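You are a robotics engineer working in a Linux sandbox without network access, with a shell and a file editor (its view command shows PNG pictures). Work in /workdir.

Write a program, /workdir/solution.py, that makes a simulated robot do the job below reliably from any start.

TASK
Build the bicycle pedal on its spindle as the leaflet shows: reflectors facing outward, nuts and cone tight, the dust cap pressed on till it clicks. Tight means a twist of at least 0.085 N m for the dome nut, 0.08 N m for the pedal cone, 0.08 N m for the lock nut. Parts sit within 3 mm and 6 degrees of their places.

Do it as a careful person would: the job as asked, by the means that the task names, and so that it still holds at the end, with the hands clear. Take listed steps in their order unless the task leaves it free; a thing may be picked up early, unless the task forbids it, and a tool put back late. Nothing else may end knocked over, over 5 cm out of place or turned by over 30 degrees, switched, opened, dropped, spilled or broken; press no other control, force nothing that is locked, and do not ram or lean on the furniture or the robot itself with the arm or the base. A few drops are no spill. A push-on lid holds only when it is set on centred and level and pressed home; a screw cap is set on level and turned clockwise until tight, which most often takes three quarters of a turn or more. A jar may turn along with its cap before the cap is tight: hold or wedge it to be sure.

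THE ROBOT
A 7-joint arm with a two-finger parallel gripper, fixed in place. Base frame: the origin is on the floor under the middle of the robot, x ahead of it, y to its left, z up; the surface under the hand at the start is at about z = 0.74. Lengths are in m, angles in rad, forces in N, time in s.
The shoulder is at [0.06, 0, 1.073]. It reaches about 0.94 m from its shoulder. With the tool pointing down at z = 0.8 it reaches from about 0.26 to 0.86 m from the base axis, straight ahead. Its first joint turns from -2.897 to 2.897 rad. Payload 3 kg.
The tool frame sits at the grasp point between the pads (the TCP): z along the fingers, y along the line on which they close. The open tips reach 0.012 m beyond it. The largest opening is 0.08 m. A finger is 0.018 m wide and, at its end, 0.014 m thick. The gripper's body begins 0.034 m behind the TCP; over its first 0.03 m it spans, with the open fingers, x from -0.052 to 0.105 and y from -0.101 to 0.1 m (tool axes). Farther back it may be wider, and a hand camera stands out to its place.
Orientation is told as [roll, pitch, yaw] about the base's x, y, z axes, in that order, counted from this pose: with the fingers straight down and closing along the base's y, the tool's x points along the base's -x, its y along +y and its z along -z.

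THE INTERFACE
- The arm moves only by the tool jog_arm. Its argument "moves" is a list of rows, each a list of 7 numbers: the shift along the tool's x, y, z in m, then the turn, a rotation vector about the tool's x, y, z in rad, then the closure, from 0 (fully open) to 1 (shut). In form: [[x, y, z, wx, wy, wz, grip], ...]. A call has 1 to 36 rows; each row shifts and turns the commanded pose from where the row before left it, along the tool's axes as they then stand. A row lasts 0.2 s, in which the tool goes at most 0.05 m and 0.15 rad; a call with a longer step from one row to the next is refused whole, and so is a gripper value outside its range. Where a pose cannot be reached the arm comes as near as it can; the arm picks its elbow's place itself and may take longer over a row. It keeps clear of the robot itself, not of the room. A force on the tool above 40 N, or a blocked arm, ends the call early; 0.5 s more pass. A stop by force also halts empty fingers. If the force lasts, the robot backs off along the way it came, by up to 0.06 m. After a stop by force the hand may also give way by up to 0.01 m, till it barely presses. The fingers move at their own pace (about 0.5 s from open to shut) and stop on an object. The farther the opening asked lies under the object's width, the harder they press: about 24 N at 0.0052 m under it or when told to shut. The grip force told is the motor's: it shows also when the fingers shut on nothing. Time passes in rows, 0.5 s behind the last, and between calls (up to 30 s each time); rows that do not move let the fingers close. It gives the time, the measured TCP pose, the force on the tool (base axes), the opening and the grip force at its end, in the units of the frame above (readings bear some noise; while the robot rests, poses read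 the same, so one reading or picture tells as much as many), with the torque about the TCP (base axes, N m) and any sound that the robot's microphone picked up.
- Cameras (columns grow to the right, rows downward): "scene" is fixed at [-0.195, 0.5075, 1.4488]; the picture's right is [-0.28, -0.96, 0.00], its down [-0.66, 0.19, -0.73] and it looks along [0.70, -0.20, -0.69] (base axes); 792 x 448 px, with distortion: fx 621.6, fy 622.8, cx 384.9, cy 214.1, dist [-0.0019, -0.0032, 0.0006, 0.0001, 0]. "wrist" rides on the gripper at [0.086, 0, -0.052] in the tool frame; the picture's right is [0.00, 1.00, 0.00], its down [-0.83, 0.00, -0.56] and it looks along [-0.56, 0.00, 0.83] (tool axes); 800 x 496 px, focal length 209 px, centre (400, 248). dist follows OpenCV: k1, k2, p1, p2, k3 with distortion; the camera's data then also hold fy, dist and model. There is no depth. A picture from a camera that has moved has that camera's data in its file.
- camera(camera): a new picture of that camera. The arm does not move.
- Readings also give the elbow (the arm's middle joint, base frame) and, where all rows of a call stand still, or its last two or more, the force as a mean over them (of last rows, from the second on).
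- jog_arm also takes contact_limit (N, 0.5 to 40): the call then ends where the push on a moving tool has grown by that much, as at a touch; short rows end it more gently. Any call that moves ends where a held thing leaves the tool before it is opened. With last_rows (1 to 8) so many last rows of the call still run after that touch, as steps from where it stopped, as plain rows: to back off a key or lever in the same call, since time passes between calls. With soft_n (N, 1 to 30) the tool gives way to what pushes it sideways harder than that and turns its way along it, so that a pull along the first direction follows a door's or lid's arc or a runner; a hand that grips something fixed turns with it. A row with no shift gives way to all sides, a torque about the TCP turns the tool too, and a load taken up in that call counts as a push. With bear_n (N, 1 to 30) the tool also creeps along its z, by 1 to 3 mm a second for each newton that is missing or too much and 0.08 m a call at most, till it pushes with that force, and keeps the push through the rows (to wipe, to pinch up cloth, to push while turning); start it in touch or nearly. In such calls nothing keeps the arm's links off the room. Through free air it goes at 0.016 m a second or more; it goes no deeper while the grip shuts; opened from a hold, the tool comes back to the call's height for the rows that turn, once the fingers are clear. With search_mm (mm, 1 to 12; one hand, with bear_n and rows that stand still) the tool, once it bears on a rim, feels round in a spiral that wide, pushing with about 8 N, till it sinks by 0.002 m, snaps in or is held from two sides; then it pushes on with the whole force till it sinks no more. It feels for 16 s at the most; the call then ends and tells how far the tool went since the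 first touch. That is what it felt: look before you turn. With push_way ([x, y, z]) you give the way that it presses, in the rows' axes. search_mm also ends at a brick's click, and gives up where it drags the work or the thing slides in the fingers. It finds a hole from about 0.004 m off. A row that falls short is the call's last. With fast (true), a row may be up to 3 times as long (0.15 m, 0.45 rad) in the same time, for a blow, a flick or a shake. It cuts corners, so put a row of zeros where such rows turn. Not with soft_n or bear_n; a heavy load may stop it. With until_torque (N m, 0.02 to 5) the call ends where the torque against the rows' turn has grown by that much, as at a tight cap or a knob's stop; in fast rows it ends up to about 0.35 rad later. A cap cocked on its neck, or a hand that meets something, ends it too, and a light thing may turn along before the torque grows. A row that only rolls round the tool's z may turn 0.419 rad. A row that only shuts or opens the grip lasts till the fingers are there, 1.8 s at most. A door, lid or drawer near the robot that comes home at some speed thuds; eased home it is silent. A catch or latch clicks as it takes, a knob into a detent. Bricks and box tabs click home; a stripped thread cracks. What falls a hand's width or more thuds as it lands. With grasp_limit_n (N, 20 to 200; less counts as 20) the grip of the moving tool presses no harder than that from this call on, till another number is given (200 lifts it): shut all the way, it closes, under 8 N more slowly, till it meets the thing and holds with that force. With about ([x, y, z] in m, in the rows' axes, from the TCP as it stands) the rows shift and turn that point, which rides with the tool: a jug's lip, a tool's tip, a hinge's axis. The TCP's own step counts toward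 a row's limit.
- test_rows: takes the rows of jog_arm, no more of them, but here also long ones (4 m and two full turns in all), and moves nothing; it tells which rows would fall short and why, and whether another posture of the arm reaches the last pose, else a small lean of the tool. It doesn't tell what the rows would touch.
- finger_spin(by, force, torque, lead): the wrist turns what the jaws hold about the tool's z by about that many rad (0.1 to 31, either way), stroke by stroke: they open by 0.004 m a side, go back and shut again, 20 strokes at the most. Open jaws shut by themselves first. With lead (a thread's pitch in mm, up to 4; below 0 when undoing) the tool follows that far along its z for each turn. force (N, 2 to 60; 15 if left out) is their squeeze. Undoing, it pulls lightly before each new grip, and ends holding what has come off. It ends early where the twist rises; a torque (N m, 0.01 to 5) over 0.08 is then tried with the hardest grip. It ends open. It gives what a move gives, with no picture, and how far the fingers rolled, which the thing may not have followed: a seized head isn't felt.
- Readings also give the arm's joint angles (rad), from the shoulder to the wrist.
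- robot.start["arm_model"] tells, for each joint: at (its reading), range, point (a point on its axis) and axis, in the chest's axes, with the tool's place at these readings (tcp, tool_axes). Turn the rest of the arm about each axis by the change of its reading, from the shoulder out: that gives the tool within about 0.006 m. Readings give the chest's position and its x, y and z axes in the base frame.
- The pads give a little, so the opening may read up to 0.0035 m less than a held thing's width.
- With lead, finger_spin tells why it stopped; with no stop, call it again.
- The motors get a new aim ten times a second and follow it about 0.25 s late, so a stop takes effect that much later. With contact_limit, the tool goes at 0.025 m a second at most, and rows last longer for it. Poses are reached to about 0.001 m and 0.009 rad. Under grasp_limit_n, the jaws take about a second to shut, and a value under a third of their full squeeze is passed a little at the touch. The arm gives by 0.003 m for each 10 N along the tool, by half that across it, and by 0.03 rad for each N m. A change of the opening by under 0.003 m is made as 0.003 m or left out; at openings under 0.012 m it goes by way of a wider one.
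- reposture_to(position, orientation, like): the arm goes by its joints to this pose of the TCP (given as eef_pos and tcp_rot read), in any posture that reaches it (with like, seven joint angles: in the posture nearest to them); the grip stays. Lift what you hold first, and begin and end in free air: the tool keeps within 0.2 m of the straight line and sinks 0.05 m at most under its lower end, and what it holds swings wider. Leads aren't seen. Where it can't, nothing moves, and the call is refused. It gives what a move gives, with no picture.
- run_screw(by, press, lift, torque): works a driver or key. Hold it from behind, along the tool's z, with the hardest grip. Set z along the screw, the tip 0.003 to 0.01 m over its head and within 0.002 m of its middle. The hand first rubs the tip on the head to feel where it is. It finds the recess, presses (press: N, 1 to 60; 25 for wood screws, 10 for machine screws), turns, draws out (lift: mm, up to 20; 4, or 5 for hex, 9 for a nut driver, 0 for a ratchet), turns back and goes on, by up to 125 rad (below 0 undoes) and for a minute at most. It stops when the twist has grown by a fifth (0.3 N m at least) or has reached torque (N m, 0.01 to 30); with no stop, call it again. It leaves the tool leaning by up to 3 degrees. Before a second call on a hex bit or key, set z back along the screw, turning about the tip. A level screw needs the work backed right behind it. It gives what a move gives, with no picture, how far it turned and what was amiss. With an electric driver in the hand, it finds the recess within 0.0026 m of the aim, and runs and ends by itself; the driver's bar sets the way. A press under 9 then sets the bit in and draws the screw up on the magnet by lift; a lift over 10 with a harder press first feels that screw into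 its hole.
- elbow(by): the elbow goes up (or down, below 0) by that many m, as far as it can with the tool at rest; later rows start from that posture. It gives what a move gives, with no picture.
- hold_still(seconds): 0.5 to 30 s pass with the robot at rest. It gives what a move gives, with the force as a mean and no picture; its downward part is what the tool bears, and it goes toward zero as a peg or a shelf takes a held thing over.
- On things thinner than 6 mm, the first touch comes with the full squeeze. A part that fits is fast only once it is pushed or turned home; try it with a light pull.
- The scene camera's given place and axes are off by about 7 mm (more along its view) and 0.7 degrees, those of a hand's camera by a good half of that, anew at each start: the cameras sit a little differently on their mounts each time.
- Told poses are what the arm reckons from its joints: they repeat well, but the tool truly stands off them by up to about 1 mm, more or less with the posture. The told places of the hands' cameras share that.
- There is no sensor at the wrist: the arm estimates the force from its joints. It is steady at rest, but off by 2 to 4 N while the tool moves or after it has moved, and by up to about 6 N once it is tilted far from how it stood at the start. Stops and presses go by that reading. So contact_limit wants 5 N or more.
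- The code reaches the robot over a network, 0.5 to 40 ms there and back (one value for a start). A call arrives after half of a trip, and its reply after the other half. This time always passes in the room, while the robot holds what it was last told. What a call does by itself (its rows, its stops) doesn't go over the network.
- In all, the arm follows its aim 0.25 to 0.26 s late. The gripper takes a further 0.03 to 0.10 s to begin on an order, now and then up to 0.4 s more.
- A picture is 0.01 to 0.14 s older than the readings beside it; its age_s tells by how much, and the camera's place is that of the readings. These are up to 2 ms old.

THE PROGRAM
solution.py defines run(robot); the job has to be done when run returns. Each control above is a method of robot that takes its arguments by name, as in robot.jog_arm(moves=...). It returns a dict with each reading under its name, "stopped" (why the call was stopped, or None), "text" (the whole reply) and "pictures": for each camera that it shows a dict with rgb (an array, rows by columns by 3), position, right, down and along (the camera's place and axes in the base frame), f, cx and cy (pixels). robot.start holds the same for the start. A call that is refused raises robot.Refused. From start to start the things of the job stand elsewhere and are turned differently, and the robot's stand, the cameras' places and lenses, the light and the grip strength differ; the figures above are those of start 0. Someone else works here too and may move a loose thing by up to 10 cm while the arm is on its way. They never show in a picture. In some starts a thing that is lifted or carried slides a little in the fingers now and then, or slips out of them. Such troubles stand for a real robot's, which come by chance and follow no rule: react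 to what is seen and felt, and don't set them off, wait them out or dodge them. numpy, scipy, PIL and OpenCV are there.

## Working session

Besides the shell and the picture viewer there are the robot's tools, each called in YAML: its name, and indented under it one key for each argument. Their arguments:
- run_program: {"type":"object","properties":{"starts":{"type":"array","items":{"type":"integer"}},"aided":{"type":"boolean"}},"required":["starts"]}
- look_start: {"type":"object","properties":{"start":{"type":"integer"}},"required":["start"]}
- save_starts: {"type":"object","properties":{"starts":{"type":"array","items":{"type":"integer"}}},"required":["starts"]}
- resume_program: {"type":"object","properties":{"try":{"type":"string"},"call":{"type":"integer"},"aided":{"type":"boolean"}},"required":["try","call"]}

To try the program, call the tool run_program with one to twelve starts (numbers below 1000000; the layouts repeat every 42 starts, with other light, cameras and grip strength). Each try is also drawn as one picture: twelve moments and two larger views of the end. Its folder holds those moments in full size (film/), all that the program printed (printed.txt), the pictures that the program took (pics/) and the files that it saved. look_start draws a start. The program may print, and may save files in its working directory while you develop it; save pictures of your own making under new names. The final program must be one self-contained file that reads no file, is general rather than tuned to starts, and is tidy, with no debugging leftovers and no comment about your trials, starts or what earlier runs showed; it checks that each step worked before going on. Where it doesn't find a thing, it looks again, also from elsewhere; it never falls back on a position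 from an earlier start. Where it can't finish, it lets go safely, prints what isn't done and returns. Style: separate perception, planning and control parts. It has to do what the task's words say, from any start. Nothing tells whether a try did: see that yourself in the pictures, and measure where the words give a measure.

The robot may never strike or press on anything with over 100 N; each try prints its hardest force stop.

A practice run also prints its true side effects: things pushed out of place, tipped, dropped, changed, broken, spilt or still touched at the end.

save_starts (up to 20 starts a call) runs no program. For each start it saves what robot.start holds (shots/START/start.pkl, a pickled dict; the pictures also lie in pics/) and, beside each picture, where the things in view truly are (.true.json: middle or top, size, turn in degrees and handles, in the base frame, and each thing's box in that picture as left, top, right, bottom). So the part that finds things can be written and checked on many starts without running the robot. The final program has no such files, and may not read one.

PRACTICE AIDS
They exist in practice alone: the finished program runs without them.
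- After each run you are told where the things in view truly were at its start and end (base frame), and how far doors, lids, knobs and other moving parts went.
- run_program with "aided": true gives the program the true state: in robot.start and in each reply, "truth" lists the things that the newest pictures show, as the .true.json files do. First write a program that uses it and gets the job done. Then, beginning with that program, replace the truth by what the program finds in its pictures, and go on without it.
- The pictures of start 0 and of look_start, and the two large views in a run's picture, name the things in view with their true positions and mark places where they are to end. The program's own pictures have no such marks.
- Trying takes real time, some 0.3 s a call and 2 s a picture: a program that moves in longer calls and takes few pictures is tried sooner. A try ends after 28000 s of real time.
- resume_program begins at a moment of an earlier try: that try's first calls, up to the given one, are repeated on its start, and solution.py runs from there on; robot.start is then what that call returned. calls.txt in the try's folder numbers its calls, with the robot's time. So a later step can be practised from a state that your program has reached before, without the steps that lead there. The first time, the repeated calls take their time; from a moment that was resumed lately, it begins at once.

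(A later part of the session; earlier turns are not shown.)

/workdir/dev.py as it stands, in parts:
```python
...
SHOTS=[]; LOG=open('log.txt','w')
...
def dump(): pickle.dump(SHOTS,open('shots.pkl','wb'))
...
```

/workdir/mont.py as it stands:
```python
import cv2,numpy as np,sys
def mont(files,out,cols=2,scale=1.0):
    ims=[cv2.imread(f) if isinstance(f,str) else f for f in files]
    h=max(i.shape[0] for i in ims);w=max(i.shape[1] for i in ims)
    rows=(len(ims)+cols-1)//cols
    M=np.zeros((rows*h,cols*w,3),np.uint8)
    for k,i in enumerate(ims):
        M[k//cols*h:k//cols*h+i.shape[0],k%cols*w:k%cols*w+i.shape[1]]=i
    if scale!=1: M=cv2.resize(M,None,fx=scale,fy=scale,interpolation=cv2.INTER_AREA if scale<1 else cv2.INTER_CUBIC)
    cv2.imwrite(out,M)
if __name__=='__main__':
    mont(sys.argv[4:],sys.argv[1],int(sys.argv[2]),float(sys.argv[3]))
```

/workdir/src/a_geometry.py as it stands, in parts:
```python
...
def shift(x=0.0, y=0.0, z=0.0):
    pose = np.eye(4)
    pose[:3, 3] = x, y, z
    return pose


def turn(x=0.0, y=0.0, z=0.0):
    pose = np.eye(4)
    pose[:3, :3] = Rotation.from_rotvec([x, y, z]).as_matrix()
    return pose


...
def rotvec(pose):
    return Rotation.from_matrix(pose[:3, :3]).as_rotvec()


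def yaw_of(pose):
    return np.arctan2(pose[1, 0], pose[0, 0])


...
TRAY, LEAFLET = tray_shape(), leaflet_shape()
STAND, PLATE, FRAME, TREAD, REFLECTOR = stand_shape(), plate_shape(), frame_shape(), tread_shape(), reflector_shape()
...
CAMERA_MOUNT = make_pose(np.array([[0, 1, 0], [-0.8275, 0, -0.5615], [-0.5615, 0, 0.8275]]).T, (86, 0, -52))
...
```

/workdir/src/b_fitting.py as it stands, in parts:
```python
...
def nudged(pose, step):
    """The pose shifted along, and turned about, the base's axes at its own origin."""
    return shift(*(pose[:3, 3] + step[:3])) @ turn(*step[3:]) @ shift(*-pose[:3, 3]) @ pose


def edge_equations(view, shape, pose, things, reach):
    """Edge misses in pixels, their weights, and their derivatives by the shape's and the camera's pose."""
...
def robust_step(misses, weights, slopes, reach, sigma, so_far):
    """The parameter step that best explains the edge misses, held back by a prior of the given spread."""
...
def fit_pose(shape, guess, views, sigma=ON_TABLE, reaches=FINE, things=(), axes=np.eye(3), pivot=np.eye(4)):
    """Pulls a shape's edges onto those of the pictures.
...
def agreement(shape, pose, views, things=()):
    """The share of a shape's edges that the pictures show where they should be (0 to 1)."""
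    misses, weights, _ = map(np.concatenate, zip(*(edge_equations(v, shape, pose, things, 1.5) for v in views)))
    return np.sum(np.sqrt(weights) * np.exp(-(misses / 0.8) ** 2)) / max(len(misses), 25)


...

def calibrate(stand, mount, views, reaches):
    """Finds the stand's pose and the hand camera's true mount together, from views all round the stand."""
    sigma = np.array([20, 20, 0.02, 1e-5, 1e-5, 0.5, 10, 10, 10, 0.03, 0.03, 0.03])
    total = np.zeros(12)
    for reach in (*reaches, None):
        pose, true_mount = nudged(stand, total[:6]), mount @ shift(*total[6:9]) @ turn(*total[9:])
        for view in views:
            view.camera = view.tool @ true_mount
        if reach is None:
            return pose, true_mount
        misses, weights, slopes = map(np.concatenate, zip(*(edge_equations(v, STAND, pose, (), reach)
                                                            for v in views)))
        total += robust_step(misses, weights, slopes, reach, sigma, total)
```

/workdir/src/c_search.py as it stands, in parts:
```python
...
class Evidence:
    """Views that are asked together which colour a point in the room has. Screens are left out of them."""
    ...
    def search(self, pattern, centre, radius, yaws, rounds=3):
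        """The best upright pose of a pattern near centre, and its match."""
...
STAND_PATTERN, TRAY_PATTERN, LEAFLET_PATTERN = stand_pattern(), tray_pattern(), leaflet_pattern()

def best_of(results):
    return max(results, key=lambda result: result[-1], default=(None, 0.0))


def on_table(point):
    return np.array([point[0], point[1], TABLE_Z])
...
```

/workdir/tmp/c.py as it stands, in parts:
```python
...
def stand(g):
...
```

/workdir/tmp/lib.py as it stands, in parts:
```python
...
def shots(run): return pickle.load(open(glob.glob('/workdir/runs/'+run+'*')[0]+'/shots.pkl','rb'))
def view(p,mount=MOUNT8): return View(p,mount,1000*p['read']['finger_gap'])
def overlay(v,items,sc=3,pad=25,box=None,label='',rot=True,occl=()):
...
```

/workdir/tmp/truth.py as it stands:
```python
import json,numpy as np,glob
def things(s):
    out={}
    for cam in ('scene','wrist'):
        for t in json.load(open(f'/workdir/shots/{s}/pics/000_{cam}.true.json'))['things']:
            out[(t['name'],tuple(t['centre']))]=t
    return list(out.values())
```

run_program:
  starts: [0,2,6,7,10,16,22,27,28,35,36,37]

```text
start 0: the program ran to its end; ended at 30 s after 21 calls; force stops 0; side effects: none; picture: runs/024_start0/film.png
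truly, at the start (base frame, m): pedal ball race middle [0.576, 0.184, 0.762], turned -47.0 degrees; pedal ball race middle [0.617, 0.233, 0.762], turned -47.0 degrees; pedal frame middle [0.304, 0.305, 0.782], turned -97.0 degrees; rubber tread middle [0.329, 0.385, 0.774], turned -30.0 degrees; pedal reflector middle [0.534, 0.32, 0.779], turned 133.0 degrees; rubber tread middle [0.261, 0.429, 0.774], turned 140.0 degrees; pedal reflector middle [0.568, 0.284, 0.779], turned -47.0 degrees; end plate middle [0.511, 0.25, 0.764], turned -47.0 degrees; dome nut middle [0.454, 0.433, 0.747], turned 7.0 degrees; dome nut middle [0.729, 0.427, 0.747], turned -67.0 degrees; pedal cone middle [0.488, 0.102, 0.745], turned -85.0 degrees; lock nut middle [0.425, 0.303, 0.744], turned -33.0 degrees; dust cap middle [0.346, 0.456, 0.757], turned 115.0 degrees; hub ball race middle [0.11, 0.647, 0.762], turned -45.0 degrees; pawl middle [0.079, 0.616, 0.757], turned -45.0 degrees; snap ring middle [0.156, 0.689, 0.762], turned -45.0 degrees
truly, at the end (base frame, m): pedal ball race middle [0.576, 0.184, 0.762], turned -47.0 degrees; pedal frame middle [0.304, 0.305, 0.782], turned -97.0 degrees; rubber tread middle [0.329, 0.385, 0.774], turned -30.0 degrees; rubber tread middle [0.261, 0.429, 0.774], turned 140.0 degrees; dome nut middle [0.454, 0.433, 0.747], turned 7.0 degrees; dust cap middle [0.346, 0.456, 0.757], turned 115.0 degrees; pawl middle [0.079, 0.616, 0.757], turned -45.0 degrees; hub ball race middle [0.11, 0.647, 0.762], turned -45.0 degrees; pawl middle [0.043, 0.651, 0.757], turned -45.0 degrees; snap ring middle [0.156, 0.689, 0.762], turned -45.0 degrees; pinion pin middle [0.008, 0.687, 0.764], turned -45.0 degrees; sprocket middle [0.076, 0.727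, 0.762], turned -35.0 degrees; hub parts board middle [0.062, 0.72, 0.752], turned -45.0 degrees; pinion pin middle [-0.02, 0.715, 0.764], turned -45.0 degrees; pinion pin middle [-0.049, 0.743, 0.764], turned -45.0 degrees; clutch spring middle [0.045, 0.816, 0.759], turned -45.0 degrees
1.03 0.76 1.03 29.9 23

start 2: the program ran to its end; ended at 31 s after 21 calls; force stops 0; side effects: none; picture: runs/024_start2/film.png
truly, at the start (base frame, m): pedal ball race middle [0.573, 0.497, 0.762], turned -44.0 degrees; pedal ball race middle [0.611, 0.547, 0.762], turned -44.0 degrees; pedal frame middle [0.279, 0.7, 0.782], turned -121.0 degrees; rubber tread middle [0.169, 0.737, 0.774], turned -10.0 degrees; pedal reflector middle [0.524, 0.63, 0.779], turned 136.0 degrees; rubber tread middle [0.412, 0.738, 0.774], turned 14.0 degrees; pedal reflector middle [0.56, 0.596, 0.779], turned -44.0 degrees; end plate middle [0.505, 0.559, 0.764], turned -44.0 degrees; dome nut middle [0.468, 0.508, 0.747], turned 117.0 degrees; dome nut middle [0.696, 0.591, 0.747], turned -164.0 degrees; pedal cone middle [0.353, 0.605, 0.745], turned -117.0 degrees; lock nut middle [0.545, 0.732, 0.744], turned -93.0 degrees; dust cap middle [0.325, 0.645, 0.757], turned 22.0 degrees
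truly, at the end (base frame, m): pedal ball race middle [0.573, 0.497, 0.762], turned -44.0 degrees; pedal ball race middle [0.611, 0.547, 0.762], turned -44.0 degrees; pedal frame middle [0.279, 0.7, 0.782], turned -121.0 degrees; rubber tread middle [0.169, 0.737, 0.774], turned -10.0 degrees; pedal reflector middle [0.524, 0.63, 0.779], turned 136.0 degrees; rubber tread middle [0.412, 0.738, 0.774], turned 14.0 degrees; pedal reflector middle [0.56, 0.596, 0.779], turned -44.0 degrees; end plate middle [0.505, 0.559, 0.764], turned -44.0 degrees; dome nut middle [0.468, 0.508, 0.747], turned 117.0 degrees; dome nut middle [0.696, 0.591, 0.747], turned -164.0 degrees; pedal cone middle [0.353, 0.605, 0.745], turned -117.0 degrees; lock nut middle [0.545, 0.732, 0.744], turned -93.0 degrees; dust cap middle [0.325, 0.645, 0.757], turned 22.0 degrees; pawl middle [0.078, 0.899, 0.757], turned -45.0 degrees; hub ball race middle [0.11, 0.93, 0.762], turned -45.0 degrees; snap ring middle [0.156, 0.972, 0.762], turned -45.0 degrees
1.10 0.94 1.05 30.8 23

start 6: the program ran to its end; ended at 32 s after 21 calls; force stops 0; side effects: none; picture: runs/024_start6/film.png
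truly, at the start (base frame, m): pedal ball race middle [0.496, -0.523, 0.762], turned -135.0 degrees; pedal ball race middle [0.546, -0.562, 0.762], turned -135.0 degrees; pedal frame middle [0.829, -0.21, 0.782], turned 61.0 degrees; rubber tread middle [0.742, -0.314, 0.774], turned -110.0 degrees; pedal reflector middle [0.631, -0.478, 0.779], turned 45.0 degrees; rubber tread middle [0.708, -0.18, 0.774], turned -21.0 degrees; pedal reflector middle [0.595, -0.513, 0.779], turned -135.0 degrees; end plate middle [0.56, -0.456, 0.764], turned -135.0 degrees; dome nut middle [0.358, -0.531, 0.747], turned -114.0 degrees; dome nut middle [0.478, -0.341, 0.747], turned 38.0 degrees; pedal cone middle [0.597, -0.325, 0.745], turned 111.0 degrees; lock nut middle [0.453, -0.568, 0.744], turned -75.0 degrees; dust cap middle [0.562, -0.172, 0.757], turned 36.0 degrees; pedal parts board middle [0.56, -0.499, 0.753], turned -135.0 degrees
truly, at the end (base frame, m): pedal ball race middle [0.496, -0.523, 0.762], turned -135.0 degrees; pedal ball race middle [0.546, -0.562, 0.762], turned -135.0 degrees; pedal frame middle [0.829, -0.21, 0.782], turned 61.0 degrees; rubber tread middle [0.742, -0.314, 0.774], turned -110.0 degrees; pedal reflector middle [0.631, -0.478, 0.779], turned 45.0 degrees; rubber tread middle [0.708, -0.18, 0.774], turned -21.0 degrees; pedal reflector middle [0.595, -0.513, 0.779], turned -135.0 degrees; end plate middle [0.56, -0.456, 0.764], turned -135.0 degrees; dome nut middle [0.358, -0.531, 0.747], turned -114.0 degrees; dome nut middle [0.478, -0.341, 0.747], turned 38.0 degrees; pedal cone middle [0.597, -0.325, 0.745], turned 111.0 degrees; lock nut middle [0.453, -0.568, 0.744], turned -75.0 degrees; dust cap middle [0.562, -0.172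, 0.757], turned 36.0 degrees; pedal parts board middle [0.56, -0.499, 0.753], turned -135.0 degrees; bell striker middle [0.334, -0.851, 0.759], turned -55.0 degrees; bell dome middle [0.218, -0.812, 0.754], turned -135.0 degrees
1.06 0.85 1.05 31.8 24

start 7: the program ran to its end; ended at 30 s after 21 calls; force stops 0; side effects: none; picture: runs/024_start7/film.png
truly, at the start (base frame, m): pedal ball race middle [0.484, 0.495, 0.762], turned -53.0 degrees; pedal ball race middle [0.53, 0.538, 0.762], turned -53.0 degrees; pedal frame middle [0.194, 0.662, 0.782], turned -73.0 degrees; rubber tread middle [0.324, 0.439, 0.774], turned -112.0 degrees; pedal reflector middle [0.458, 0.634, 0.779], turned 127.0 degrees; rubber tread middle [0.352, 0.649, 0.774], turned 134.0 degrees; pedal reflector middle [0.488, 0.594, 0.779], turned -53.0 degrees; end plate middle [0.427, 0.567, 0.764], turned -53.0 degrees; dome nut middle [0.346, 0.713, 0.747], turned 126.0 degrees; dome nut middle [0.4, 0.381, 0.747], turned -122.0 degrees; pedal cone middle [0.594, 0.493, 0.745], turned -42.0 degrees; lock nut middle [0.288, 0.464, 0.744], turned -7.0 degrees; dust cap middle [0.24, 0.809, 0.757], turned 179.0 degrees; pawl middle [-0.028, 0.793, 0.757], turned -45.0 degrees; hub ball race middle [0.004, 0.824, 0.762], turned -45.0 degrees; snap ring middle [0.05, 0.866, 0.762], turned -45.0 degrees
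truly, at the end (base frame, m): pedal ball race middle [0.484, 0.495, 0.762], turned -53.0 degrees; pedal ball race middle [0.53, 0.538, 0.762], turned -53.0 degrees; pedal frame middle [0.194, 0.662, 0.782], turned -73.0 degrees; rubber tread middle [0.324, 0.439, 0.774], turned -112.0 degrees; pedal reflector middle [0.458, 0.634, 0.779], turned 127.0 degrees; rubber tread middle [0.352, 0.649, 0.774], turned 134.0 degrees; pedal reflector middle [0.488, 0.594, 0.779], turned -53.0 degrees; end plate middle [0.427, 0.567, 0.764], turned -53.0 degrees; dome nut middle [0.346, 0.713, 0.747], turned 126.0 degrees; dome nut middle [0.4, 0.381, 0.747], turned -122.0 degrees; pedal cone middle [0.594, 0.493, 0.745], turned -42.0 degrees; lock nut middle [0.288, 0.464, 0.744], turned -7.0 degrees; dust cap middle [0.24, 0.809, 0.757], turned 179.0 degrees; hub ball race middle [0.004, 0.824, 0.762], turned -45.0 degrees; snap ring middle [0.05, 0.866, 0.762], turned -45.0 degrees; pawl middle [-0.028, 0.793, 0.757], turned -45.0 degrees
1.03 0.92 1.01 29.9 23

start 10: the program ran to its end; ended at 34 s after 21 calls; force stops 0; side effects: none; picture: runs/024_start10/film.png
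truly, at the start (base frame, m): pedal ball race middle [0.715, -0.057, 0.762], turned -90.0 degrees; pedal ball race middle [0.778, -0.05, 0.762], turned -90.0 degrees; pedal frame middle [0.692, 0.437, 0.782], turned -6.0 degrees; rubber tread middle [0.824, 0.42, 0.774], turned -87.0 degrees; pedal reflector middle [0.778, 0.07, 0.779], turned 90.0 degrees; rubber tread middle [0.611, 0.278, 0.774], turned -135.0 degrees; pedal reflector middle [0.778, 0.02, 0.779], turned -90.0 degrees; end plate middle [0.713, 0.035, 0.764], turned -90.0 degrees; dome nut middle [0.554, 0.092, 0.747], turned -49.0 degrees; dome nut middle [0.613, 0.043, 0.747], turned 164.0 degrees; pedal cone middle [0.618, 0.136, 0.745], turned -59.0 degrees; lock nut middle [0.533, 0.291, 0.744], turned -21.0 degrees; dust cap middle [0.765, 0.204, 0.757], turned -96.0 degrees; pedal parts board middle [0.743, 0.005, 0.753], turned -90.0 degrees
truly, at the end (base frame, m): pedal ball race middle [0.715, -0.057, 0.762], turned -90.0 degrees; pedal ball race middle [0.778, -0.05, 0.762], turned -90.0 degrees; pedal frame middle [0.692, 0.437, 0.782], turned -6.0 degrees; rubber tread middle [0.824, 0.42, 0.774], turned -87.0 degrees; pedal reflector middle [0.778, 0.07, 0.779], turned 90.0 degrees; rubber tread middle [0.611, 0.278, 0.774], turned -135.0 degrees; pedal reflector middle [0.778, 0.02, 0.779], turned -90.0 degrees; end plate middle [0.713, 0.035, 0.764], turned -90.0 degrees; dome nut middle [0.554, 0.092, 0.747], turned -49.0 degrees; dome nut middle [0.613, 0.043, 0.747], turned 164.0 degrees; pedal cone middle [0.618, 0.136, 0.745], turned -59.0 degrees; lock nut middle [0.533, 0.291, 0.744], turned -21.0 degrees; dust cap middle [0.765, 0.204, 0.757], turned -96.0 degrees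; pedal parts board middle [0.743, 0.005, 0.753], turned -90.0 degrees; pedal leaflet middle [0.922, 0.142, 0.873], turned -89.0 degrees; bell striker middle [0.838, -0.366, 0.759], turned -10.0 degrees
1.11 1.01 1.02 33.9 26

start 16: the program ran to its end; ended at 33 s after 21 calls; force stops 0; side effects: none; picture: runs/024_start16/film.png
truly, at the start (base frame, m): pedal ball race middle [0.467, 0.507, 0.762], turned -37.0 degrees; pedal ball race middle [0.499, 0.561, 0.762], turned -37.0 degrees; pedal frame middle [0.153, 0.674, 0.782], turned 174.0 degrees; rubber tread middle [0.345, 0.822, 0.774], turned 121.0 degrees; pedal reflector middle [0.404, 0.633, 0.779], turned 143.0 degrees; rubber tread middle [0.065, 0.749, 0.774], turned -118.0 degrees; pedal reflector middle [0.444, 0.603, 0.779], turned -37.0 degrees; end plate middle [0.392, 0.56, 0.764], turned -37.0 degrees; dome nut middle [0.278, 0.395, 0.747], turned 95.0 degrees; dome nut middle [0.511, 0.673, 0.747], turned 115.0 degrees; pedal cone middle [0.302, 0.438, 0.745], turned 22.0 degrees; lock nut middle [0.264, 0.603, 0.744], turned -168.0 degrees; dust cap middle [0.233, 0.542, 0.757], turned -18.0 degrees
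truly, at the end (base frame, m): pedal ball race middle [0.467, 0.507, 0.762], turned -37.0 degrees; pedal ball race middle [0.499, 0.561, 0.762], turned -37.0 degrees; pedal frame middle [0.153, 0.674, 0.782], turned 174.0 degrees; rubber tread middle [0.345, 0.822, 0.774], turned 121.0 degrees; pedal reflector middle [0.404, 0.633, 0.779], turned 143.0 degrees; rubber tread middle [0.065, 0.749, 0.774], turned -118.0 degrees; pedal reflector middle [0.444, 0.603, 0.779], turned -37.0 degrees; end plate middle [0.392, 0.56, 0.764], turned -37.0 degrees; dome nut middle [0.278, 0.395, 0.747], turned 95.0 degrees; dome nut middle [0.511, 0.673, 0.747], turned 115.0 degrees; pedal cone middle [0.302, 0.438, 0.745], turned 22.0 degrees; lock nut middle [0.264, 0.603, 0.744], turned -168.0 degrees; dust cap middle [0.233, 0.542, 0.757], turned -18.0 degrees; pedal parts board middle [0.434, 0.566, 0.753], turned -37.0 degrees; bell striker middle [0.781, 0.334, 0.759], turned 35.0 degrees; bell dome middle [0.741, 0.218, 0.754], turned -45.0 degrees
0.92 0.75 1.05 32.9 23

start 22: the program ran to its end; ended at 30 s after 21 calls; force stops 0; side effects: none; picture: runs/024_start22/film.png
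truly, at the start (base frame, m): pedal ball race middle [0.424, -0.611, 0.762], turned -138.0 degrees; pedal ball race middle [0.471, -0.653, 0.762], turned -138.0 degrees; pedal frame middle [0.657, -0.129, 0.782], turned 122.0 degrees; rubber tread middle [0.89, -0.315, 0.774], turned 115.0 degrees; pedal reflector middle [0.56, -0.573, 0.779], turned 42.0 degrees; rubber tread middle [0.71, -0.354, 0.774], turned -53.0 degrees; pedal reflector middle [0.523, -0.607, 0.779], turned -138.0 degrees; end plate middle [0.491, -0.548, 0.764], turned -138.0 degrees; dome nut middle [0.481, -0.455, 0.747], turned -129.0 degrees; dome nut middle [0.54, -0.2, 0.747], turned 179.0 degrees; pedal cone middle [0.671, -0.489, 0.745], turned 138.0 degrees; lock nut middle [0.608, -0.627, 0.744], turned -64.0 degrees; dust cap middle [0.507, -0.297, 0.757], turned -144.0 degrees
truly, at the end (base frame, m): pedal ball race middle [0.424, -0.611, 0.762], turned -138.0 degrees; pedal ball race middle [0.471, -0.653, 0.762], turned -138.0 degrees; pedal frame middle [0.657, -0.129, 0.782], turned 122.0 degrees; rubber tread middle [0.89, -0.315, 0.774], turned 115.0 degrees; pedal reflector middle [0.56, -0.573, 0.779], turned 42.0 degrees; rubber tread middle [0.71, -0.354, 0.774], turned -53.0 degrees; pedal reflector middle [0.523, -0.607, 0.779], turned -138.0 degrees; end plate middle [0.491, -0.548, 0.764], turned -138.0 degrees; dome nut middle [0.481, -0.455, 0.747], turned -129.0 degrees; dome nut middle [0.54, -0.2, 0.747], turned 179.0 degrees; pedal cone middle [0.671, -0.489, 0.745], turned 138.0 degrees; lock nut middle [0.608, -0.627, 0.744], turned -64.0 degrees; dust cap middle [0.507, -0.297, 0.757], turned -144.0 degrees; hub ball race middle [0.859, -0.11,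 0.762], turned -135.0 degrees; snap ring middle [0.902, -0.156, 0.762], turned -135.0 degrees; pawl middle [0.828, -0.079, 0.757], turned -135.0 degrees
1.02 0.98 1.02 29.7 23

start 27: the program ran to its end; ended at 32 s after 21 calls; force stops 0; side effects: none; picture: runs/024_start27/film.png
truly, at the start (base frame, m): pedal ball race middle [0.573, 0.44, 0.762], turned -45.0 degrees; pedal ball race middle [0.612, 0.49, 0.762], turned -45.0 degrees; pedal frame middle [0.25, 0.784, 0.782], turned 159.0 degrees; rubber tread middle [0.427, 0.781, 0.774], turned 19.0 degrees; pedal reflector middle [0.527, 0.574, 0.779], turned 135.0 degrees; rubber tread middle [0.279, 0.646, 0.774], turned 71.0 degrees; pedal reflector middle [0.562, 0.539, 0.779], turned -45.0 degrees; end plate middle [0.506, 0.503, 0.764], turned -45.0 degrees; dome nut middle [0.456, 0.682, 0.747], turned -41.0 degrees; dome nut middle [0.412, 0.476, 0.747], turned -169.0 degrees; pedal cone middle [0.673, 0.631, 0.745], turned -19.0 degrees; lock nut middle [0.533, 0.386, 0.744], turned -51.0 degrees; dust cap middle [0.211, 0.56, 0.757], turned -51.0 degrees
truly, at the end (base frame, m): pedal ball race middle [0.573, 0.44, 0.762], turned -45.0 degrees; pedal ball race middle [0.612, 0.49, 0.762], turned -45.0 degrees; pedal frame middle [0.25, 0.784, 0.782], turned 159.0 degrees; rubber tread middle [0.427, 0.781, 0.774], turned 19.0 degrees; pedal reflector middle [0.527, 0.574, 0.779], turned 135.0 degrees; rubber tread middle [0.279, 0.646, 0.774], turned 71.0 degrees; pedal reflector middle [0.562, 0.539, 0.779], turned -45.0 degrees; end plate middle [0.506, 0.503, 0.764], turned -45.0 degrees; dome nut middle [0.456, 0.682, 0.747], turned -41.0 degrees;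 dome nut middle [0.412, 0.476, 0.747], turned -169.0 degrees; pedal cone middle [0.673, 0.631, 0.745], turned -19.0 degrees; lock nut middle [0.533, 0.386, 0.744], turned -51.0 degrees; dust cap middle [0.211, 0.56, 0.757], turned -51.0 degrees; pedal parts board middle [0.549, 0.503, 0.753], turned -45.0 degrees; bell striker middle [0.887, 0.298, 0.759], turned 35.0 degrees; bell dome middle [0.847, 0.182, 0.754], turned -45.0 degrees
1.01 0.80 1.00 32.0 22

start 28: the program ran to its end; ended at 33 s after 21 calls; force stops 0; side effects: none; picture: runs/024_start28/film.png
truly, at the start (base frame, m): pedal ball race middle [0.806, -0.065, 0.762], turned -81.0 degrees; pedal ball race middle [0.867, -0.049, 0.762], turned -81.0 degrees; pedal frame middle [0.621, 0.007, 0.782], turned -99.0 degrees; rubber tread middle [0.603, 0.095, 0.774], turned 58.0 degrees; pedal reflector middle [0.848, 0.07, 0.779], turned 99.0 degrees; rubber tread middle [0.761, 0.426, 0.774], turned -123.0 degrees; pedal reflector middle [0.856, 0.02, 0.779], turned -81.0 degrees; end plate middle [0.79, 0.025, 0.764], turned -81.0 degrees; dome nut middle [0.838, 0.261, 0.747], turned 109.0 degrees; dome nut middle [0.681, 0.137, 0.747], turned -112.0 degrees; pedal cone middle [0.877, 0.13, 0.745], turned -145.0 degrees; lock nut middle [0.668, 0.192, 0.744], turned -81.0 degrees; dust cap middle [0.768, 0.332, 0.757], turned -80.0 degrees
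truly, at the end (base frame, m): pedal ball race middle [0.806, -0.065, 0.762], turned -81.0 degrees; pedal ball race middle [0.867, -0.049, 0.762], turned -81.0 degrees; pedal frame middle [0.621, 0.007, 0.782], turned -99.0 degrees; rubber tread middle [0.603, 0.095, 0.774], turned 58.0 degrees; pedal reflector middle [0.848, 0.07, 0.779], turned 99.0 degrees; rubber tread middle [0.761, 0.426, 0.774], turned -123.0 degrees; pedal reflector middle [0.856, 0.02, 0.779], turned -81.0 degrees; end plate middle [0.79, 0.025, 0.764], turned -81.0 degrees; dome nut middle [0.838, 0.261, 0.747], turned 109.0 degrees; dome nut middle [0.681, 0.137, 0.747], turned -112.0 degrees; pedal cone middle [0.877, 0.13, 0.745], turned -145.0 degrees; lock nut middle [0.668, 0.192, 0.744], turned -81.0 degrees; dust cap middle [0.768, 0.332, 0.757], turned -80.0 degrees; pedal parts board middle [0.824, 0.0, 0.753], turned -81.0 degrees; bell striker middle [0.888, -0.416, 0.759], turned -10.0 degrees; bell dome middle [0.778, -0.47, 0.754], turned -90.0 degrees
1.06 0.86 1.08 33.3 22

start 35: the program ran to its end; ended at 32 s after 21 calls; force stops 0; side effects: none; picture: runs/024_start35/film.png
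truly, at the start (base frame, m): pedal ball race middle [0.595, 0.045, 0.762], turned -95.0 degrees; pedal ball race middle [0.659, 0.047, 0.762], turned -95.0 degrees; pedal frame middle [0.547, 0.409, 0.782], turned 125.0 degrees; rubber tread middle [0.7, 0.582, 0.774], turned -88.0 degrees; pedal reflector middle [0.67, 0.166, 0.779], turned 85.0 degrees; rubber tread middle [0.455, 0.652, 0.774], turned 21.0 degrees; pedal reflector middle [0.665, 0.116, 0.779], turned -95.0 degrees; end plate middle [0.602, 0.137, 0.764], turned -95.0 degrees; dome nut middle [0.433, 0.144, 0.747], turned 172.0 degrees; dome nut middle [0.497, 0.095, 0.747], turned 175.0 degrees; pedal cone middle [0.438, 0.303, 0.745], turned 42.0 degrees; lock nut middle [0.659, 0.323, 0.744], turned -73.0 degrees; dust cap middle [0.651, 0.465, 0.757], turned 76.0 degrees; pedal parts board middle [0.629, 0.105, 0.753], turned -95.0 degrees; bell dome middle [0.628, -0.32, 0.754], turned -90.0 degrees; bell striker middle [0.738, -0.266, 0.759], turned -10.0 degrees
truly, at the end (base frame, m): pedal ball race middle [0.595, 0.045, 0.762], turned -95.0 degrees; pedal ball race middle [0.659, 0.047, 0.762], turned -95.0 degrees; pedal frame middle [0.547, 0.409, 0.782], turned 125.0 degrees; rubber tread middle [0.7, 0.582, 0.774], turned -88.0 degrees; pedal reflector middle [0.67, 0.166, 0.779], turned 85.0 degrees; rubber tread middle [0.455, 0.652, 0.774], turned 21.0 degrees; pedal reflector middle [0.665, 0.116, 0.779], turned -95.0 degrees; end plate middle [0.602, 0.137, 0.764], turned -95.0 degrees; dome nut middle [0.433, 0.144, 0.747], turned 172.0 degrees; dome nut middle [0.497, 0.095, 0.747], turned 175.0 degrees; pedal cone middle [0.438, 0.303, 0.745], turned 42.0 degrees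; lock nut middle [0.659, 0.323, 0.744], turned -73.0 degrees; dust cap middle [0.651, 0.465, 0.757], turned 76.0 degrees; pedal parts board middle [0.629, 0.105, 0.753], turned -95.0 degrees; pedal leaflet middle [0.823, 0.29, 0.873], turned -91.0 degrees; bell striker middle [0.738, -0.266, 0.759], turned -10.0 degrees
1.14 0.94 1.01 31.9 23

start 36: the program ran to its end; ended at 30 s after 21 calls; force stops 0; side effects: none; picture: runs/024_start36/film.png
truly, at the start (base frame, m): pedal ball race middle [0.641, 0.426, 0.762], turned 30.0 degrees; pedal ball race middle [0.604, 0.477, 0.762], turned 30.0 degrees; pedal frame middle [0.163, 0.308, 0.782], turned 148.0 degrees; rubber tread middle [0.408, 0.537, 0.774], turned 15.0 degrees; pedal reflector middle [0.5, 0.417, 0.779], turned -150.0 degrees; rubber tread middle [0.373, 0.342, 0.774], turned -171.0 degrees; pedal reflector middle [0.543, 0.442, 0.779], turned 30.0 degrees; end plate middle [0.563, 0.378, 0.764], turned 30.0 degrees; dome nut middle [0.582, 0.279, 0.747], turned -108.0 degrees; dome nut middle [0.374, 0.385, 0.747], turned 85.0 degrees; pedal cone middle [0.305, 0.454, 0.745], turned 99.0 degrees; lock nut middle [0.514, 0.289, 0.744], turned -165.0 degrees; dust cap middle [0.32, 0.511, 0.757], turned -43.0 degrees; hub ball race middle [0.02, 0.435, 0.762], turned 0.0 degrees; snap ring middle [0.023, 0.498, 0.762], turned 0.0 degrees; sprocket middle [-0.06, 0.468, 0.762], turned 10.0 degrees
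truly, at the end (base frame, m): pedal ball race middle [0.641, 0.426, 0.762], turned 30.0 degrees; pedal ball race middle [0.604, 0.477, 0.762], turned 30.0 degrees; pedal frame middle [0.163, 0.308, 0.782], turned 148.0 degrees; rubber tread middle [0.408, 0.537, 0.774], turned 15.0 degrees; pedal reflector middle [0.5, 0.417, 0.779], turned -150.0 degrees; rubber tread middle [0.373, 0.342, 0.774], turned -171.0 degrees; pedal reflector middle [0.543, 0.442, 0.779], turned 30.0 degrees; end plate middle [0.563, 0.378, 0.764], turned 30.0 degrees; dome nut middle [0.582, 0.279, 0.747], turned -108.0 degrees; dome nut middle [0.374, 0.385, 0.747], turned 85.0 degrees; pedal cone middle [0.305, 0.454, 0.745], turned 99.0 degrees; lock nut middle [0.514, 0.289, 0.744], turned -165.0 degrees; dust cap middle [0.32, 0.511, 0.757], turned -43.0 degrees; hub ball race middle [0.02, 0.435, 0.762], turned 0.0 degrees; snap ring middle [0.023, 0.498, 0.762], turned 0.0 degrees; pawl middle [0.02, 0.391, 0.757], turned 0.0 degrees
1.06 0.95 1.06 29.9 24

start 37: the program ran to its end; ended at 32 s after 21 calls; force stops 0; side effects: none; picture: runs/024_start37/film.png
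truly, at the start (base frame, m): pedal ball race middle [0.516, 0.481, 0.762], turned -29.0 degrees; pedal ball race middle [0.541, 0.539, 0.762], turned -29.0 degrees; pedal frame middle [0.033, 0.713, 0.782], turned -168.0 degrees; rubber tread middle [0.16, 0.65, 0.774], turned 20.0 degrees; pedal reflector middle [0.437, 0.598, 0.779], turned 151.0 degrees; rubber tread middle [0.209, 0.563, 0.774], turned -106.0 degrees; pedal reflector middle [0.48, 0.574, 0.779], turned -29.0 degrees; end plate middle [0.435, 0.524, 0.764], turned -29.0 degrees; dome nut middle [0.338, 0.835, 0.747], turned -34.0 degrees; dome nut middle [0.278, 0.726, 0.747], turned 32.0 degrees; pedal cone middle [0.351, 0.697, 0.745], turned 21.0 degrees; lock nut middle [0.476, 0.734, 0.744], turned -62.0 degrees; dust cap middle [0.141, 0.57, 0.757], turned -121.0 degrees; pedal parts board middle [0.476, 0.536, 0.753], turned -29.0 degrees
truly, at the end (base frame, m): pedal ball race middle [0.516, 0.481, 0.762], turned -29.0 degrees; pedal ball race middle [0.541, 0.539, 0.762], turned -29.0 degrees; pedal frame middle [0.033, 0.713, 0.782], turned -168.0 degrees; rubber tread middle [0.16, 0.65, 0.774], turned 20.0 degrees; pedal reflector middle [0.437, 0.598, 0.779], turned 151.0 degrees; rubber tread middle [0.209, 0.563, 0.774], turned -106.0 degrees; pedal reflector middle [0.48, 0.574, 0.779], turned -29.0 degrees; end plate middle [0.435, 0.524, 0.764], turned -29.0 degrees; dome nut middle [0.338, 0.835, 0.747], turned -34.0 degrees; dome nut middle [0.278, 0.726, 0.747], turned 32.0 degrees; pedal cone middle [0.351, 0.697, 0.745], turned 21.0 degrees; lock nut middle [0.476, 0.734, 0.744], turned -62.0 degrees; dust cap middle [0.141, 0.57, 0.757], turned -121.0 degrees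; pedal parts board middle [0.476, 0.536, 0.753], turned -29.0 degrees; bell striker middle [0.781, 0.334, 0.759], turned 35.0 degrees; bell dome middle [0.741, 0.218, 0.754], turned -45.0 degrees
1.09 0.99 1.01 32.5 25
```

```bash
ls /workdir/runs | tail -13
```

```text
023_start8
024_start0
024_start10
024_start16
024_start2
024_start22
024_start27
024_start28
024_start35
024_start36
024_start37
024_start6
024_start7
```

```bash
cd /workdir
cat > tmp/s2.py <<'E'
exec(open('tmp/lib.py').read())
import time
out={}; ims=[]
for s in [0,2,6,7,10,16,22,27,28,35,36,37]:
    S=shots('024_start%d/'%s); tray,stand,lf=S[0]['found']; V=[view(p,CAMERA_MOUNT) for p in S]; R=V[3:9]; t0=time.time()
    st0,sc=Evidence(R).search(STAND_PATTERN,stand[:3,3],12,yaw_of(stand)+np.arange(-2,3)*.04,3)
    st,m=calibrate(st0,CAMERA_MOUNT,R,(7,6,5,4,3,2.5,2,1.5,1.5,1.5))
    for v in V: v.camera=v.tool@m
    e=inv(CAMERA_MOUNT)@m
    per=[fit_pose(STAND,st,[v],np.array([3,3,3,1e-5,1e-5,.02]))[:3,3]-st[:3,3] for v in R]
    print(s,'stand',(st-stand)[:2,3].round(1),(st-st0)[:2,3].round(1),'mount',e[:3,3].round(2),np.degrees(rotvec(e)).round(2),'agree',[round(agreement(STAND,st,[v]),2) for v in R],'per-view sd',np.std(per,0).round(2),'%.1fs'%(time.time()-t0))
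    out[s]=(st,m)
    ims.append(cv2.resize(overlay(V[0],[(TRAY,tray),(STAND,st),(LEAFLET,lf)],2,box=(0,0,800,440),label=str(s)),None,fx=.35,fy=.35,interpolation=cv2.INTER_AREA))
pickle.dump(out,open('tmp/cal.pkl','wb')); mont(ims,'tmp/m1.png',3)
E
python3 tmp/s2.py
```

```text
Traceback (most recent call last):
  File "/workdir/tmp/s2.py", line 5, in <module>
    S=shots('024_start%d/'%s); tray,stand,lf=S[0]['found']; V=[view(p,CAMERA_MOUNT) for p in S]; R=V[3:9]; t0=time.time()
  File "<string>", line 11, in shots
NotADirectoryError: [Errno 20] Not a directory: '/workdir/runs/024_start0/log.txt/shots.pkl'
```

```bash
cd /workdir && sed -i "s#def shots(run): .*#def shots(run): return pickle.load(open(sorted(glob.glob('/workdir/runs/'+run+'*'),key=len)[0]+'/shots.pkl','rb'))#" tmp/lib.py && sed -i "s#start%d/'#start%d'#" tmp/s2.py && python3 tmp/s2.py; du -sh runs; df -h . | tail -1
```

```text
0 stand [7.1 1.7] [-0.9  1.7] mount [-3.03  2.62  7.26] [ 0.1   0.29 -0.54] agree [np.float64(0.68), np.float64(0.68), np.float64(0.68), np.float64(0.67), np.float64(0.72), np.float64(0.68)] per-view sd [0.13 0.14 0.24] 0.5s
2 stand [-3.3 -3. ] [-1.3  0. ] mount [ 2.52  4.87 -0.08] [ 2.26 -0.12 -0.08] agree [np.float64(0.52), np.float64(0.52), np.float64(0.54), np.float64(0.51), np.float64(0.54), np.float64(0.5)] per-view sd [0.18 0.19 0.44] 0.5s
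6 stand [5.1 3.5] [-1.9  0.5] mount [-3.43  0.82  1.6 ] [0.59 1.96 1.29] agree [np.float64(0.45), np.float64(0.42), np.float64(0.39), np.float64(0.41), np.float64(0.44), np.float64(0.41)] per-view sd [0.2  0.09 0.46] 0.5s
7 stand [ 4.2 -0.4] [ 2.2 -0.4] mount [-3.24 -1.49 -3.12] [-0.3  -0.02 -0.28] agree [np.float64(0.59), np.float64(0.66), np.float64(0.63), np.float64(0.57), np.float64(0.63), np.float64(0.61)] per-view sd [0.2  0.17 0.22] 0.5s
10 stand [ 1.  -0.5] [1.  0.5] mount [-2.86 -0.37 -2.8 ] [-0.07  0.34 -0.25] agree [np.float64(0.67), np.float64(0.68), np.float64(0.65), np.float64(0.66), np.float64(0.71), np.float64(0.7)] per-view sd [0.13 0.19 0.26] 0.5s
16 stand [ 1.4 -5. ] [ 2.4 -1. ] mount [  0.49  -1.08 -10.9 ] [-0.93 -0.76 -0.16] agree [np.float64(0.26), np.float64(0.27), np.float64(0.39), np.float64(0.48), np.float64(0.29), np.float64(0.23)] per-view sd [0.52 1.16 1.  ] 0.4s
22 stand [ 1.1 -5.1] [ 1.1 -1.1] mount [-2.76  0.79 -2.74] [-0.19 -0.31  0.63] agree [np.float64(0.68), np.float64(0.64), np.float64(0.67), np.float64(0.67), np.float64(0.61), np.float64(0.67)] per-view sd [0.16 0.08 0.26] 0.5s
27 stand [6.1 3.2] [0.1 0.2] mount [-0.23  1.05 -3.03] [-0.05 -0.49  0.21] agree [np.float64(0.66), np.float64(0.63), np.float64(0.63), np.float64(0.57), np.float64(0.62), np.float64(0.59)] per-view sd [0.07 0.1  0.39] 0.5s
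28 stand [3.4 4.2] [3.4 2.2] mount [ 2.98  3.36 -2.98] [-0.36 -0.49  0.87] agree [np.float64(0.62), np.float64(0.57), np.float64(0.6), np.float64(0.62), np.float64(0.61), np.float64(0.59)] per-view sd [0.18 0.17 0.49] 0.4s
35 stand [0.3 1.9] [0.3 0.9] mount [-1.77  2.48 -1.3 ] [ 0.21  1.07 -1.4 ] agree [np.float64(0.67), np.float64(0.64), np.float64(0.63), np.float64(0.57), np.float64(0.64), np.float64(0.64)] per-view sd [0.19 0.27 0.24] 0.5s
36 stand [ 0.9 -1. ] [-0.1 -1. ] mount [-0.84  0.22 -4.36] [-0.07 -0.05  0.15] agree [np.float64(0.71), np.float64(0.74), np.float64(0.68), np.float64(0.69), np.float64(0.68), np.float64(0.72)] per-view sd [0.12 0.14 0.27] 0.5s
37 stand [ 4.2 -2.5] [0.2 0.5] mount [-2.28 -0.3   1.57] [ 0.4  -0.39 -0.05] agree [np.float64(0.67), np.float64(0.77), np.float64(0.73), np.float64(0.74), np.float64(0.74), np.float64(0.71)] per-view sd [0.19 0.24 0.27] 0.5s
973M	runs
/dev/vda        252G  2.5G   79G   4% /
```

View /workdir/tmp/m1.png

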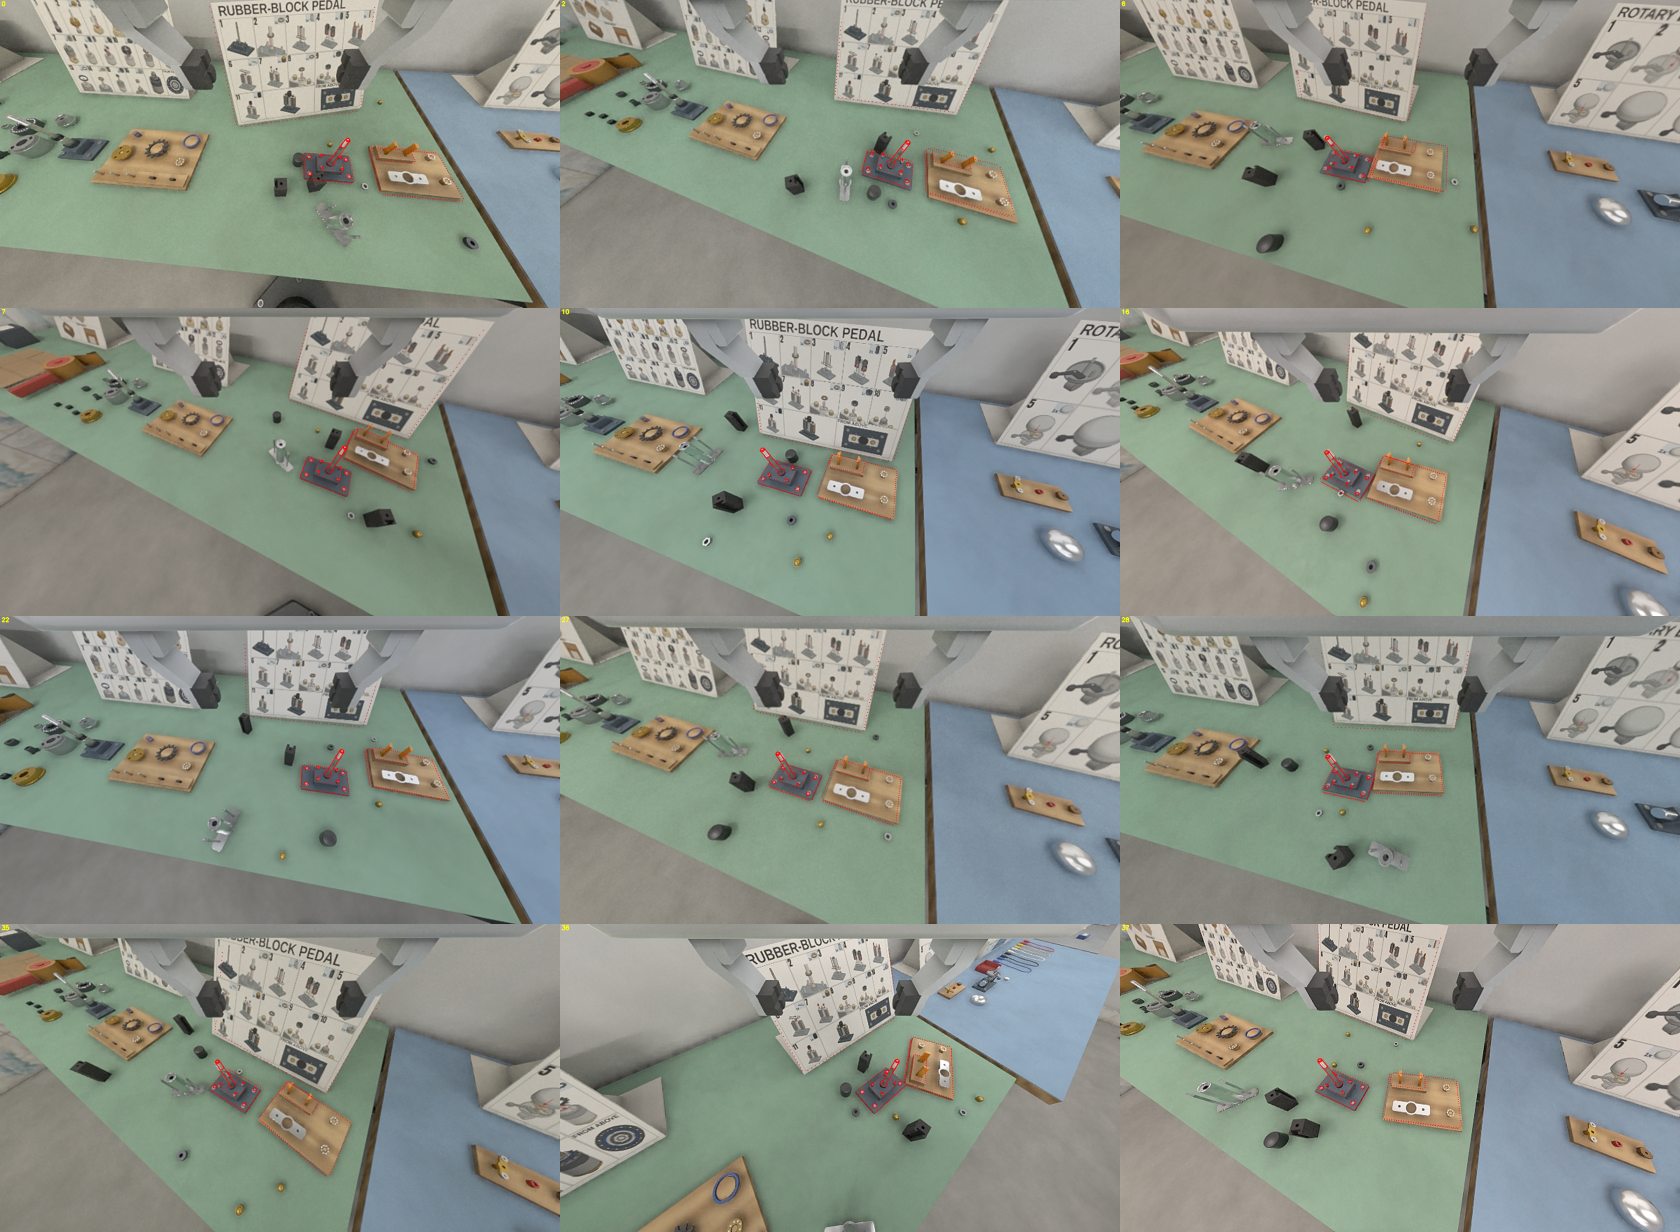

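```bash
cd /workdir && python3 - <<'E'
s=open('src/b_fitting.py').read()
s=s[:s.index('def calibrate(')]+'''def fit_mount(stand, mount, views, reaches, swing):
    """Pulls the stand's pose and the hand camera's mount onto the views; returns both, and their agreement."""
    sigma = np.array([20, 20, 0.02, 1e-5, 1e-5, 0.5, 10, 10, 10, swing, swing, swing])
    total = np.zeros(12)
    for reach in (*reaches, None):
        pose, true_mount = nudged(stand, total[:6]), mount @ shift(*total[6:9]) @ turn(*total[9:])
        for view in views:
            view.camera = view.tool @ true_mount
        if reach is None:
            return pose, true_mount, agreement(STAND, pose, views)
        misses, weights, slopes = map(np.concatenate, zip(*(edge_equations(v, STAND, pose, (), reach)
                                                            for v in views)))
        total += robust_step(misses, weights, slopes, reach, sigma, total)


def best_of(results):
    return max(results, key=lambda result: result[-1], default=(None, 0.0))


def calibrate(stand, views):
    """Finds the stand's pose and the hand camera's true mount together, from views all round the stand."""
    guesses = [CAMERA_MOUNT @ shift(x, y, z) for x in (-4, 0, 4) for y in (-4, 0, 4) for z in (-7, 0, 7)]
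    rough = sorted((fit_mount(stand, mount, views, (5, 4, 3, 2.5), 3e-4) for mount in guesses), key=lambda r: -r[2])
    return best_of(fit_mount(pose, mount, views, (3, 2.5, 2, 2, 1.5, 1.5), 0.01) for pose, mount, _ in rough[:4])
'''
open('src/b_fitting.py','w').write(s)
s=open('src/c_search.py').read()
s=s.replace('''def best_of(results):
    return max(results, key=lambda result: result[-1], default=(None, 0.0))


''','')
open('src/c_search.py','w').write(s)
s=open('tmp/s2.py').read()
s=s.replace("st,m=calibrate(st0,CAMERA_MOUNT,R,(7,6,5,4,3,2.5,2,1.5,1.5,1.5))","st,m,_=calibrate(st0,R)").replace("[round(agreement(STAND,st,[v]),2) for v in R]","np.round([agreement(STAND,st,[v]) for v in R],2)")
open('tmp/s2.py','w').write(s)
E
python3 tmp/s2.py
```

```text
0 stand [7.1 1.6] [-0.9  1.6] mount [-2.44  2.6   7.25] [ 0.1  -0.01 -0.1 ] agree [0.68 0.68 0.68 0.67 0.72 0.68] per-view sd [0.13 0.14 0.24] 4.2s
2 stand [-3.4 -2.9] [-1.4  0.1] mount [ 2.62 -3.14 -1.73] [ 0.31 -0.12 -0.14] agree [0.65 0.67 0.68 0.61 0.65 0.66] per-view sd [0.1  0.13 0.31] 4.2s
6 stand [5.  3.4] [-2.   0.4] mount [ 5.27 -2.23  1.1 ] [-0.16  0.07 -0.  ] agree [0.66 0.67 0.64 0.61 0.65 0.65] per-view sd [0.14 0.09 0.2 ] 4.1s
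7 stand [ 4.2 -0.4] [ 2.2 -0.4] mount [-3.01 -1.49 -3.13] [-0.29 -0.12 -0.13] agree [0.59 0.66 0.63 0.57 0.63 0.61] per-view sd [0.2  0.16 0.2 ] 4.2s
10 stand [ 1.  -0.5] [1.  0.5] mount [-2.42 -0.37 -2.81] [-0.06  0.15  0.03] agree [0.67 0.68 0.65 0.66 0.71 0.7 ] per-view sd [0.13 0.19 0.26] 4.3s
16 stand [ 5.2 -5.1] [ 6.2 -1.1] mount [ -4.46   1.   -11.43] [ 0.03 -0.18 -0.14] agree [0.7  0.68 0.65 0.63 0.7  0.65] per-view sd [0.09 0.11 0.19] 4.4s
22 stand [ 1.2 -5.1] [ 1.2 -1.1] mount [-3.53  0.83 -2.71] [-0.19  0.03  0.12] agree [0.68 0.64 0.67 0.67 0.61 0.67] per-view sd [0.16 0.09 0.26] 4.1s
27 stand [6.1 3.3] [0.1 0.3] mount [-0.73  1.05 -3.02] [-0.06 -0.26 -0.12] agree [0.66 0.63 0.63 0.57 0.62 0.59] per-view sd [0.07 0.1  0.39] 4.0s
28 stand [3.3 4.2] [3.3 2.2] mount [ 1.95  6.51 -2.81] [ 0.42 -0.03  0.21] agree [0.68 0.65 0.67 0.68 0.67 0.65] per-view sd [0.17 0.12 0.23] 3.9s
35 stand [0.3 1.9] [0.3 0.9] mount [ 0.13  2.46 -1.3 ] [ 0.21  0.2  -0.13] agree [0.67 0.64 0.63 0.57 0.63 0.63] per-view sd [0.19 0.29 0.25] 4.0s
36 stand [ 0.9 -1. ] [-0.1 -1. ] mount [-1.02  0.22 -4.37] [-0.06  0.02  0.04] agree [0.71 0.74 0.68 0.69 0.68 0.72] per-view sd [0.12 0.14 0.27] 3.9s
37 stand [ 4.2 -2.5] [0.2 0.5] mount [-2.49 -0.31  1.56] [ 0.39 -0.29 -0.18] agree [0.67 0.77 0.73 0.74 0.74 0.71] per-view sd [0.19 0.24 0.27] 3.8s
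```

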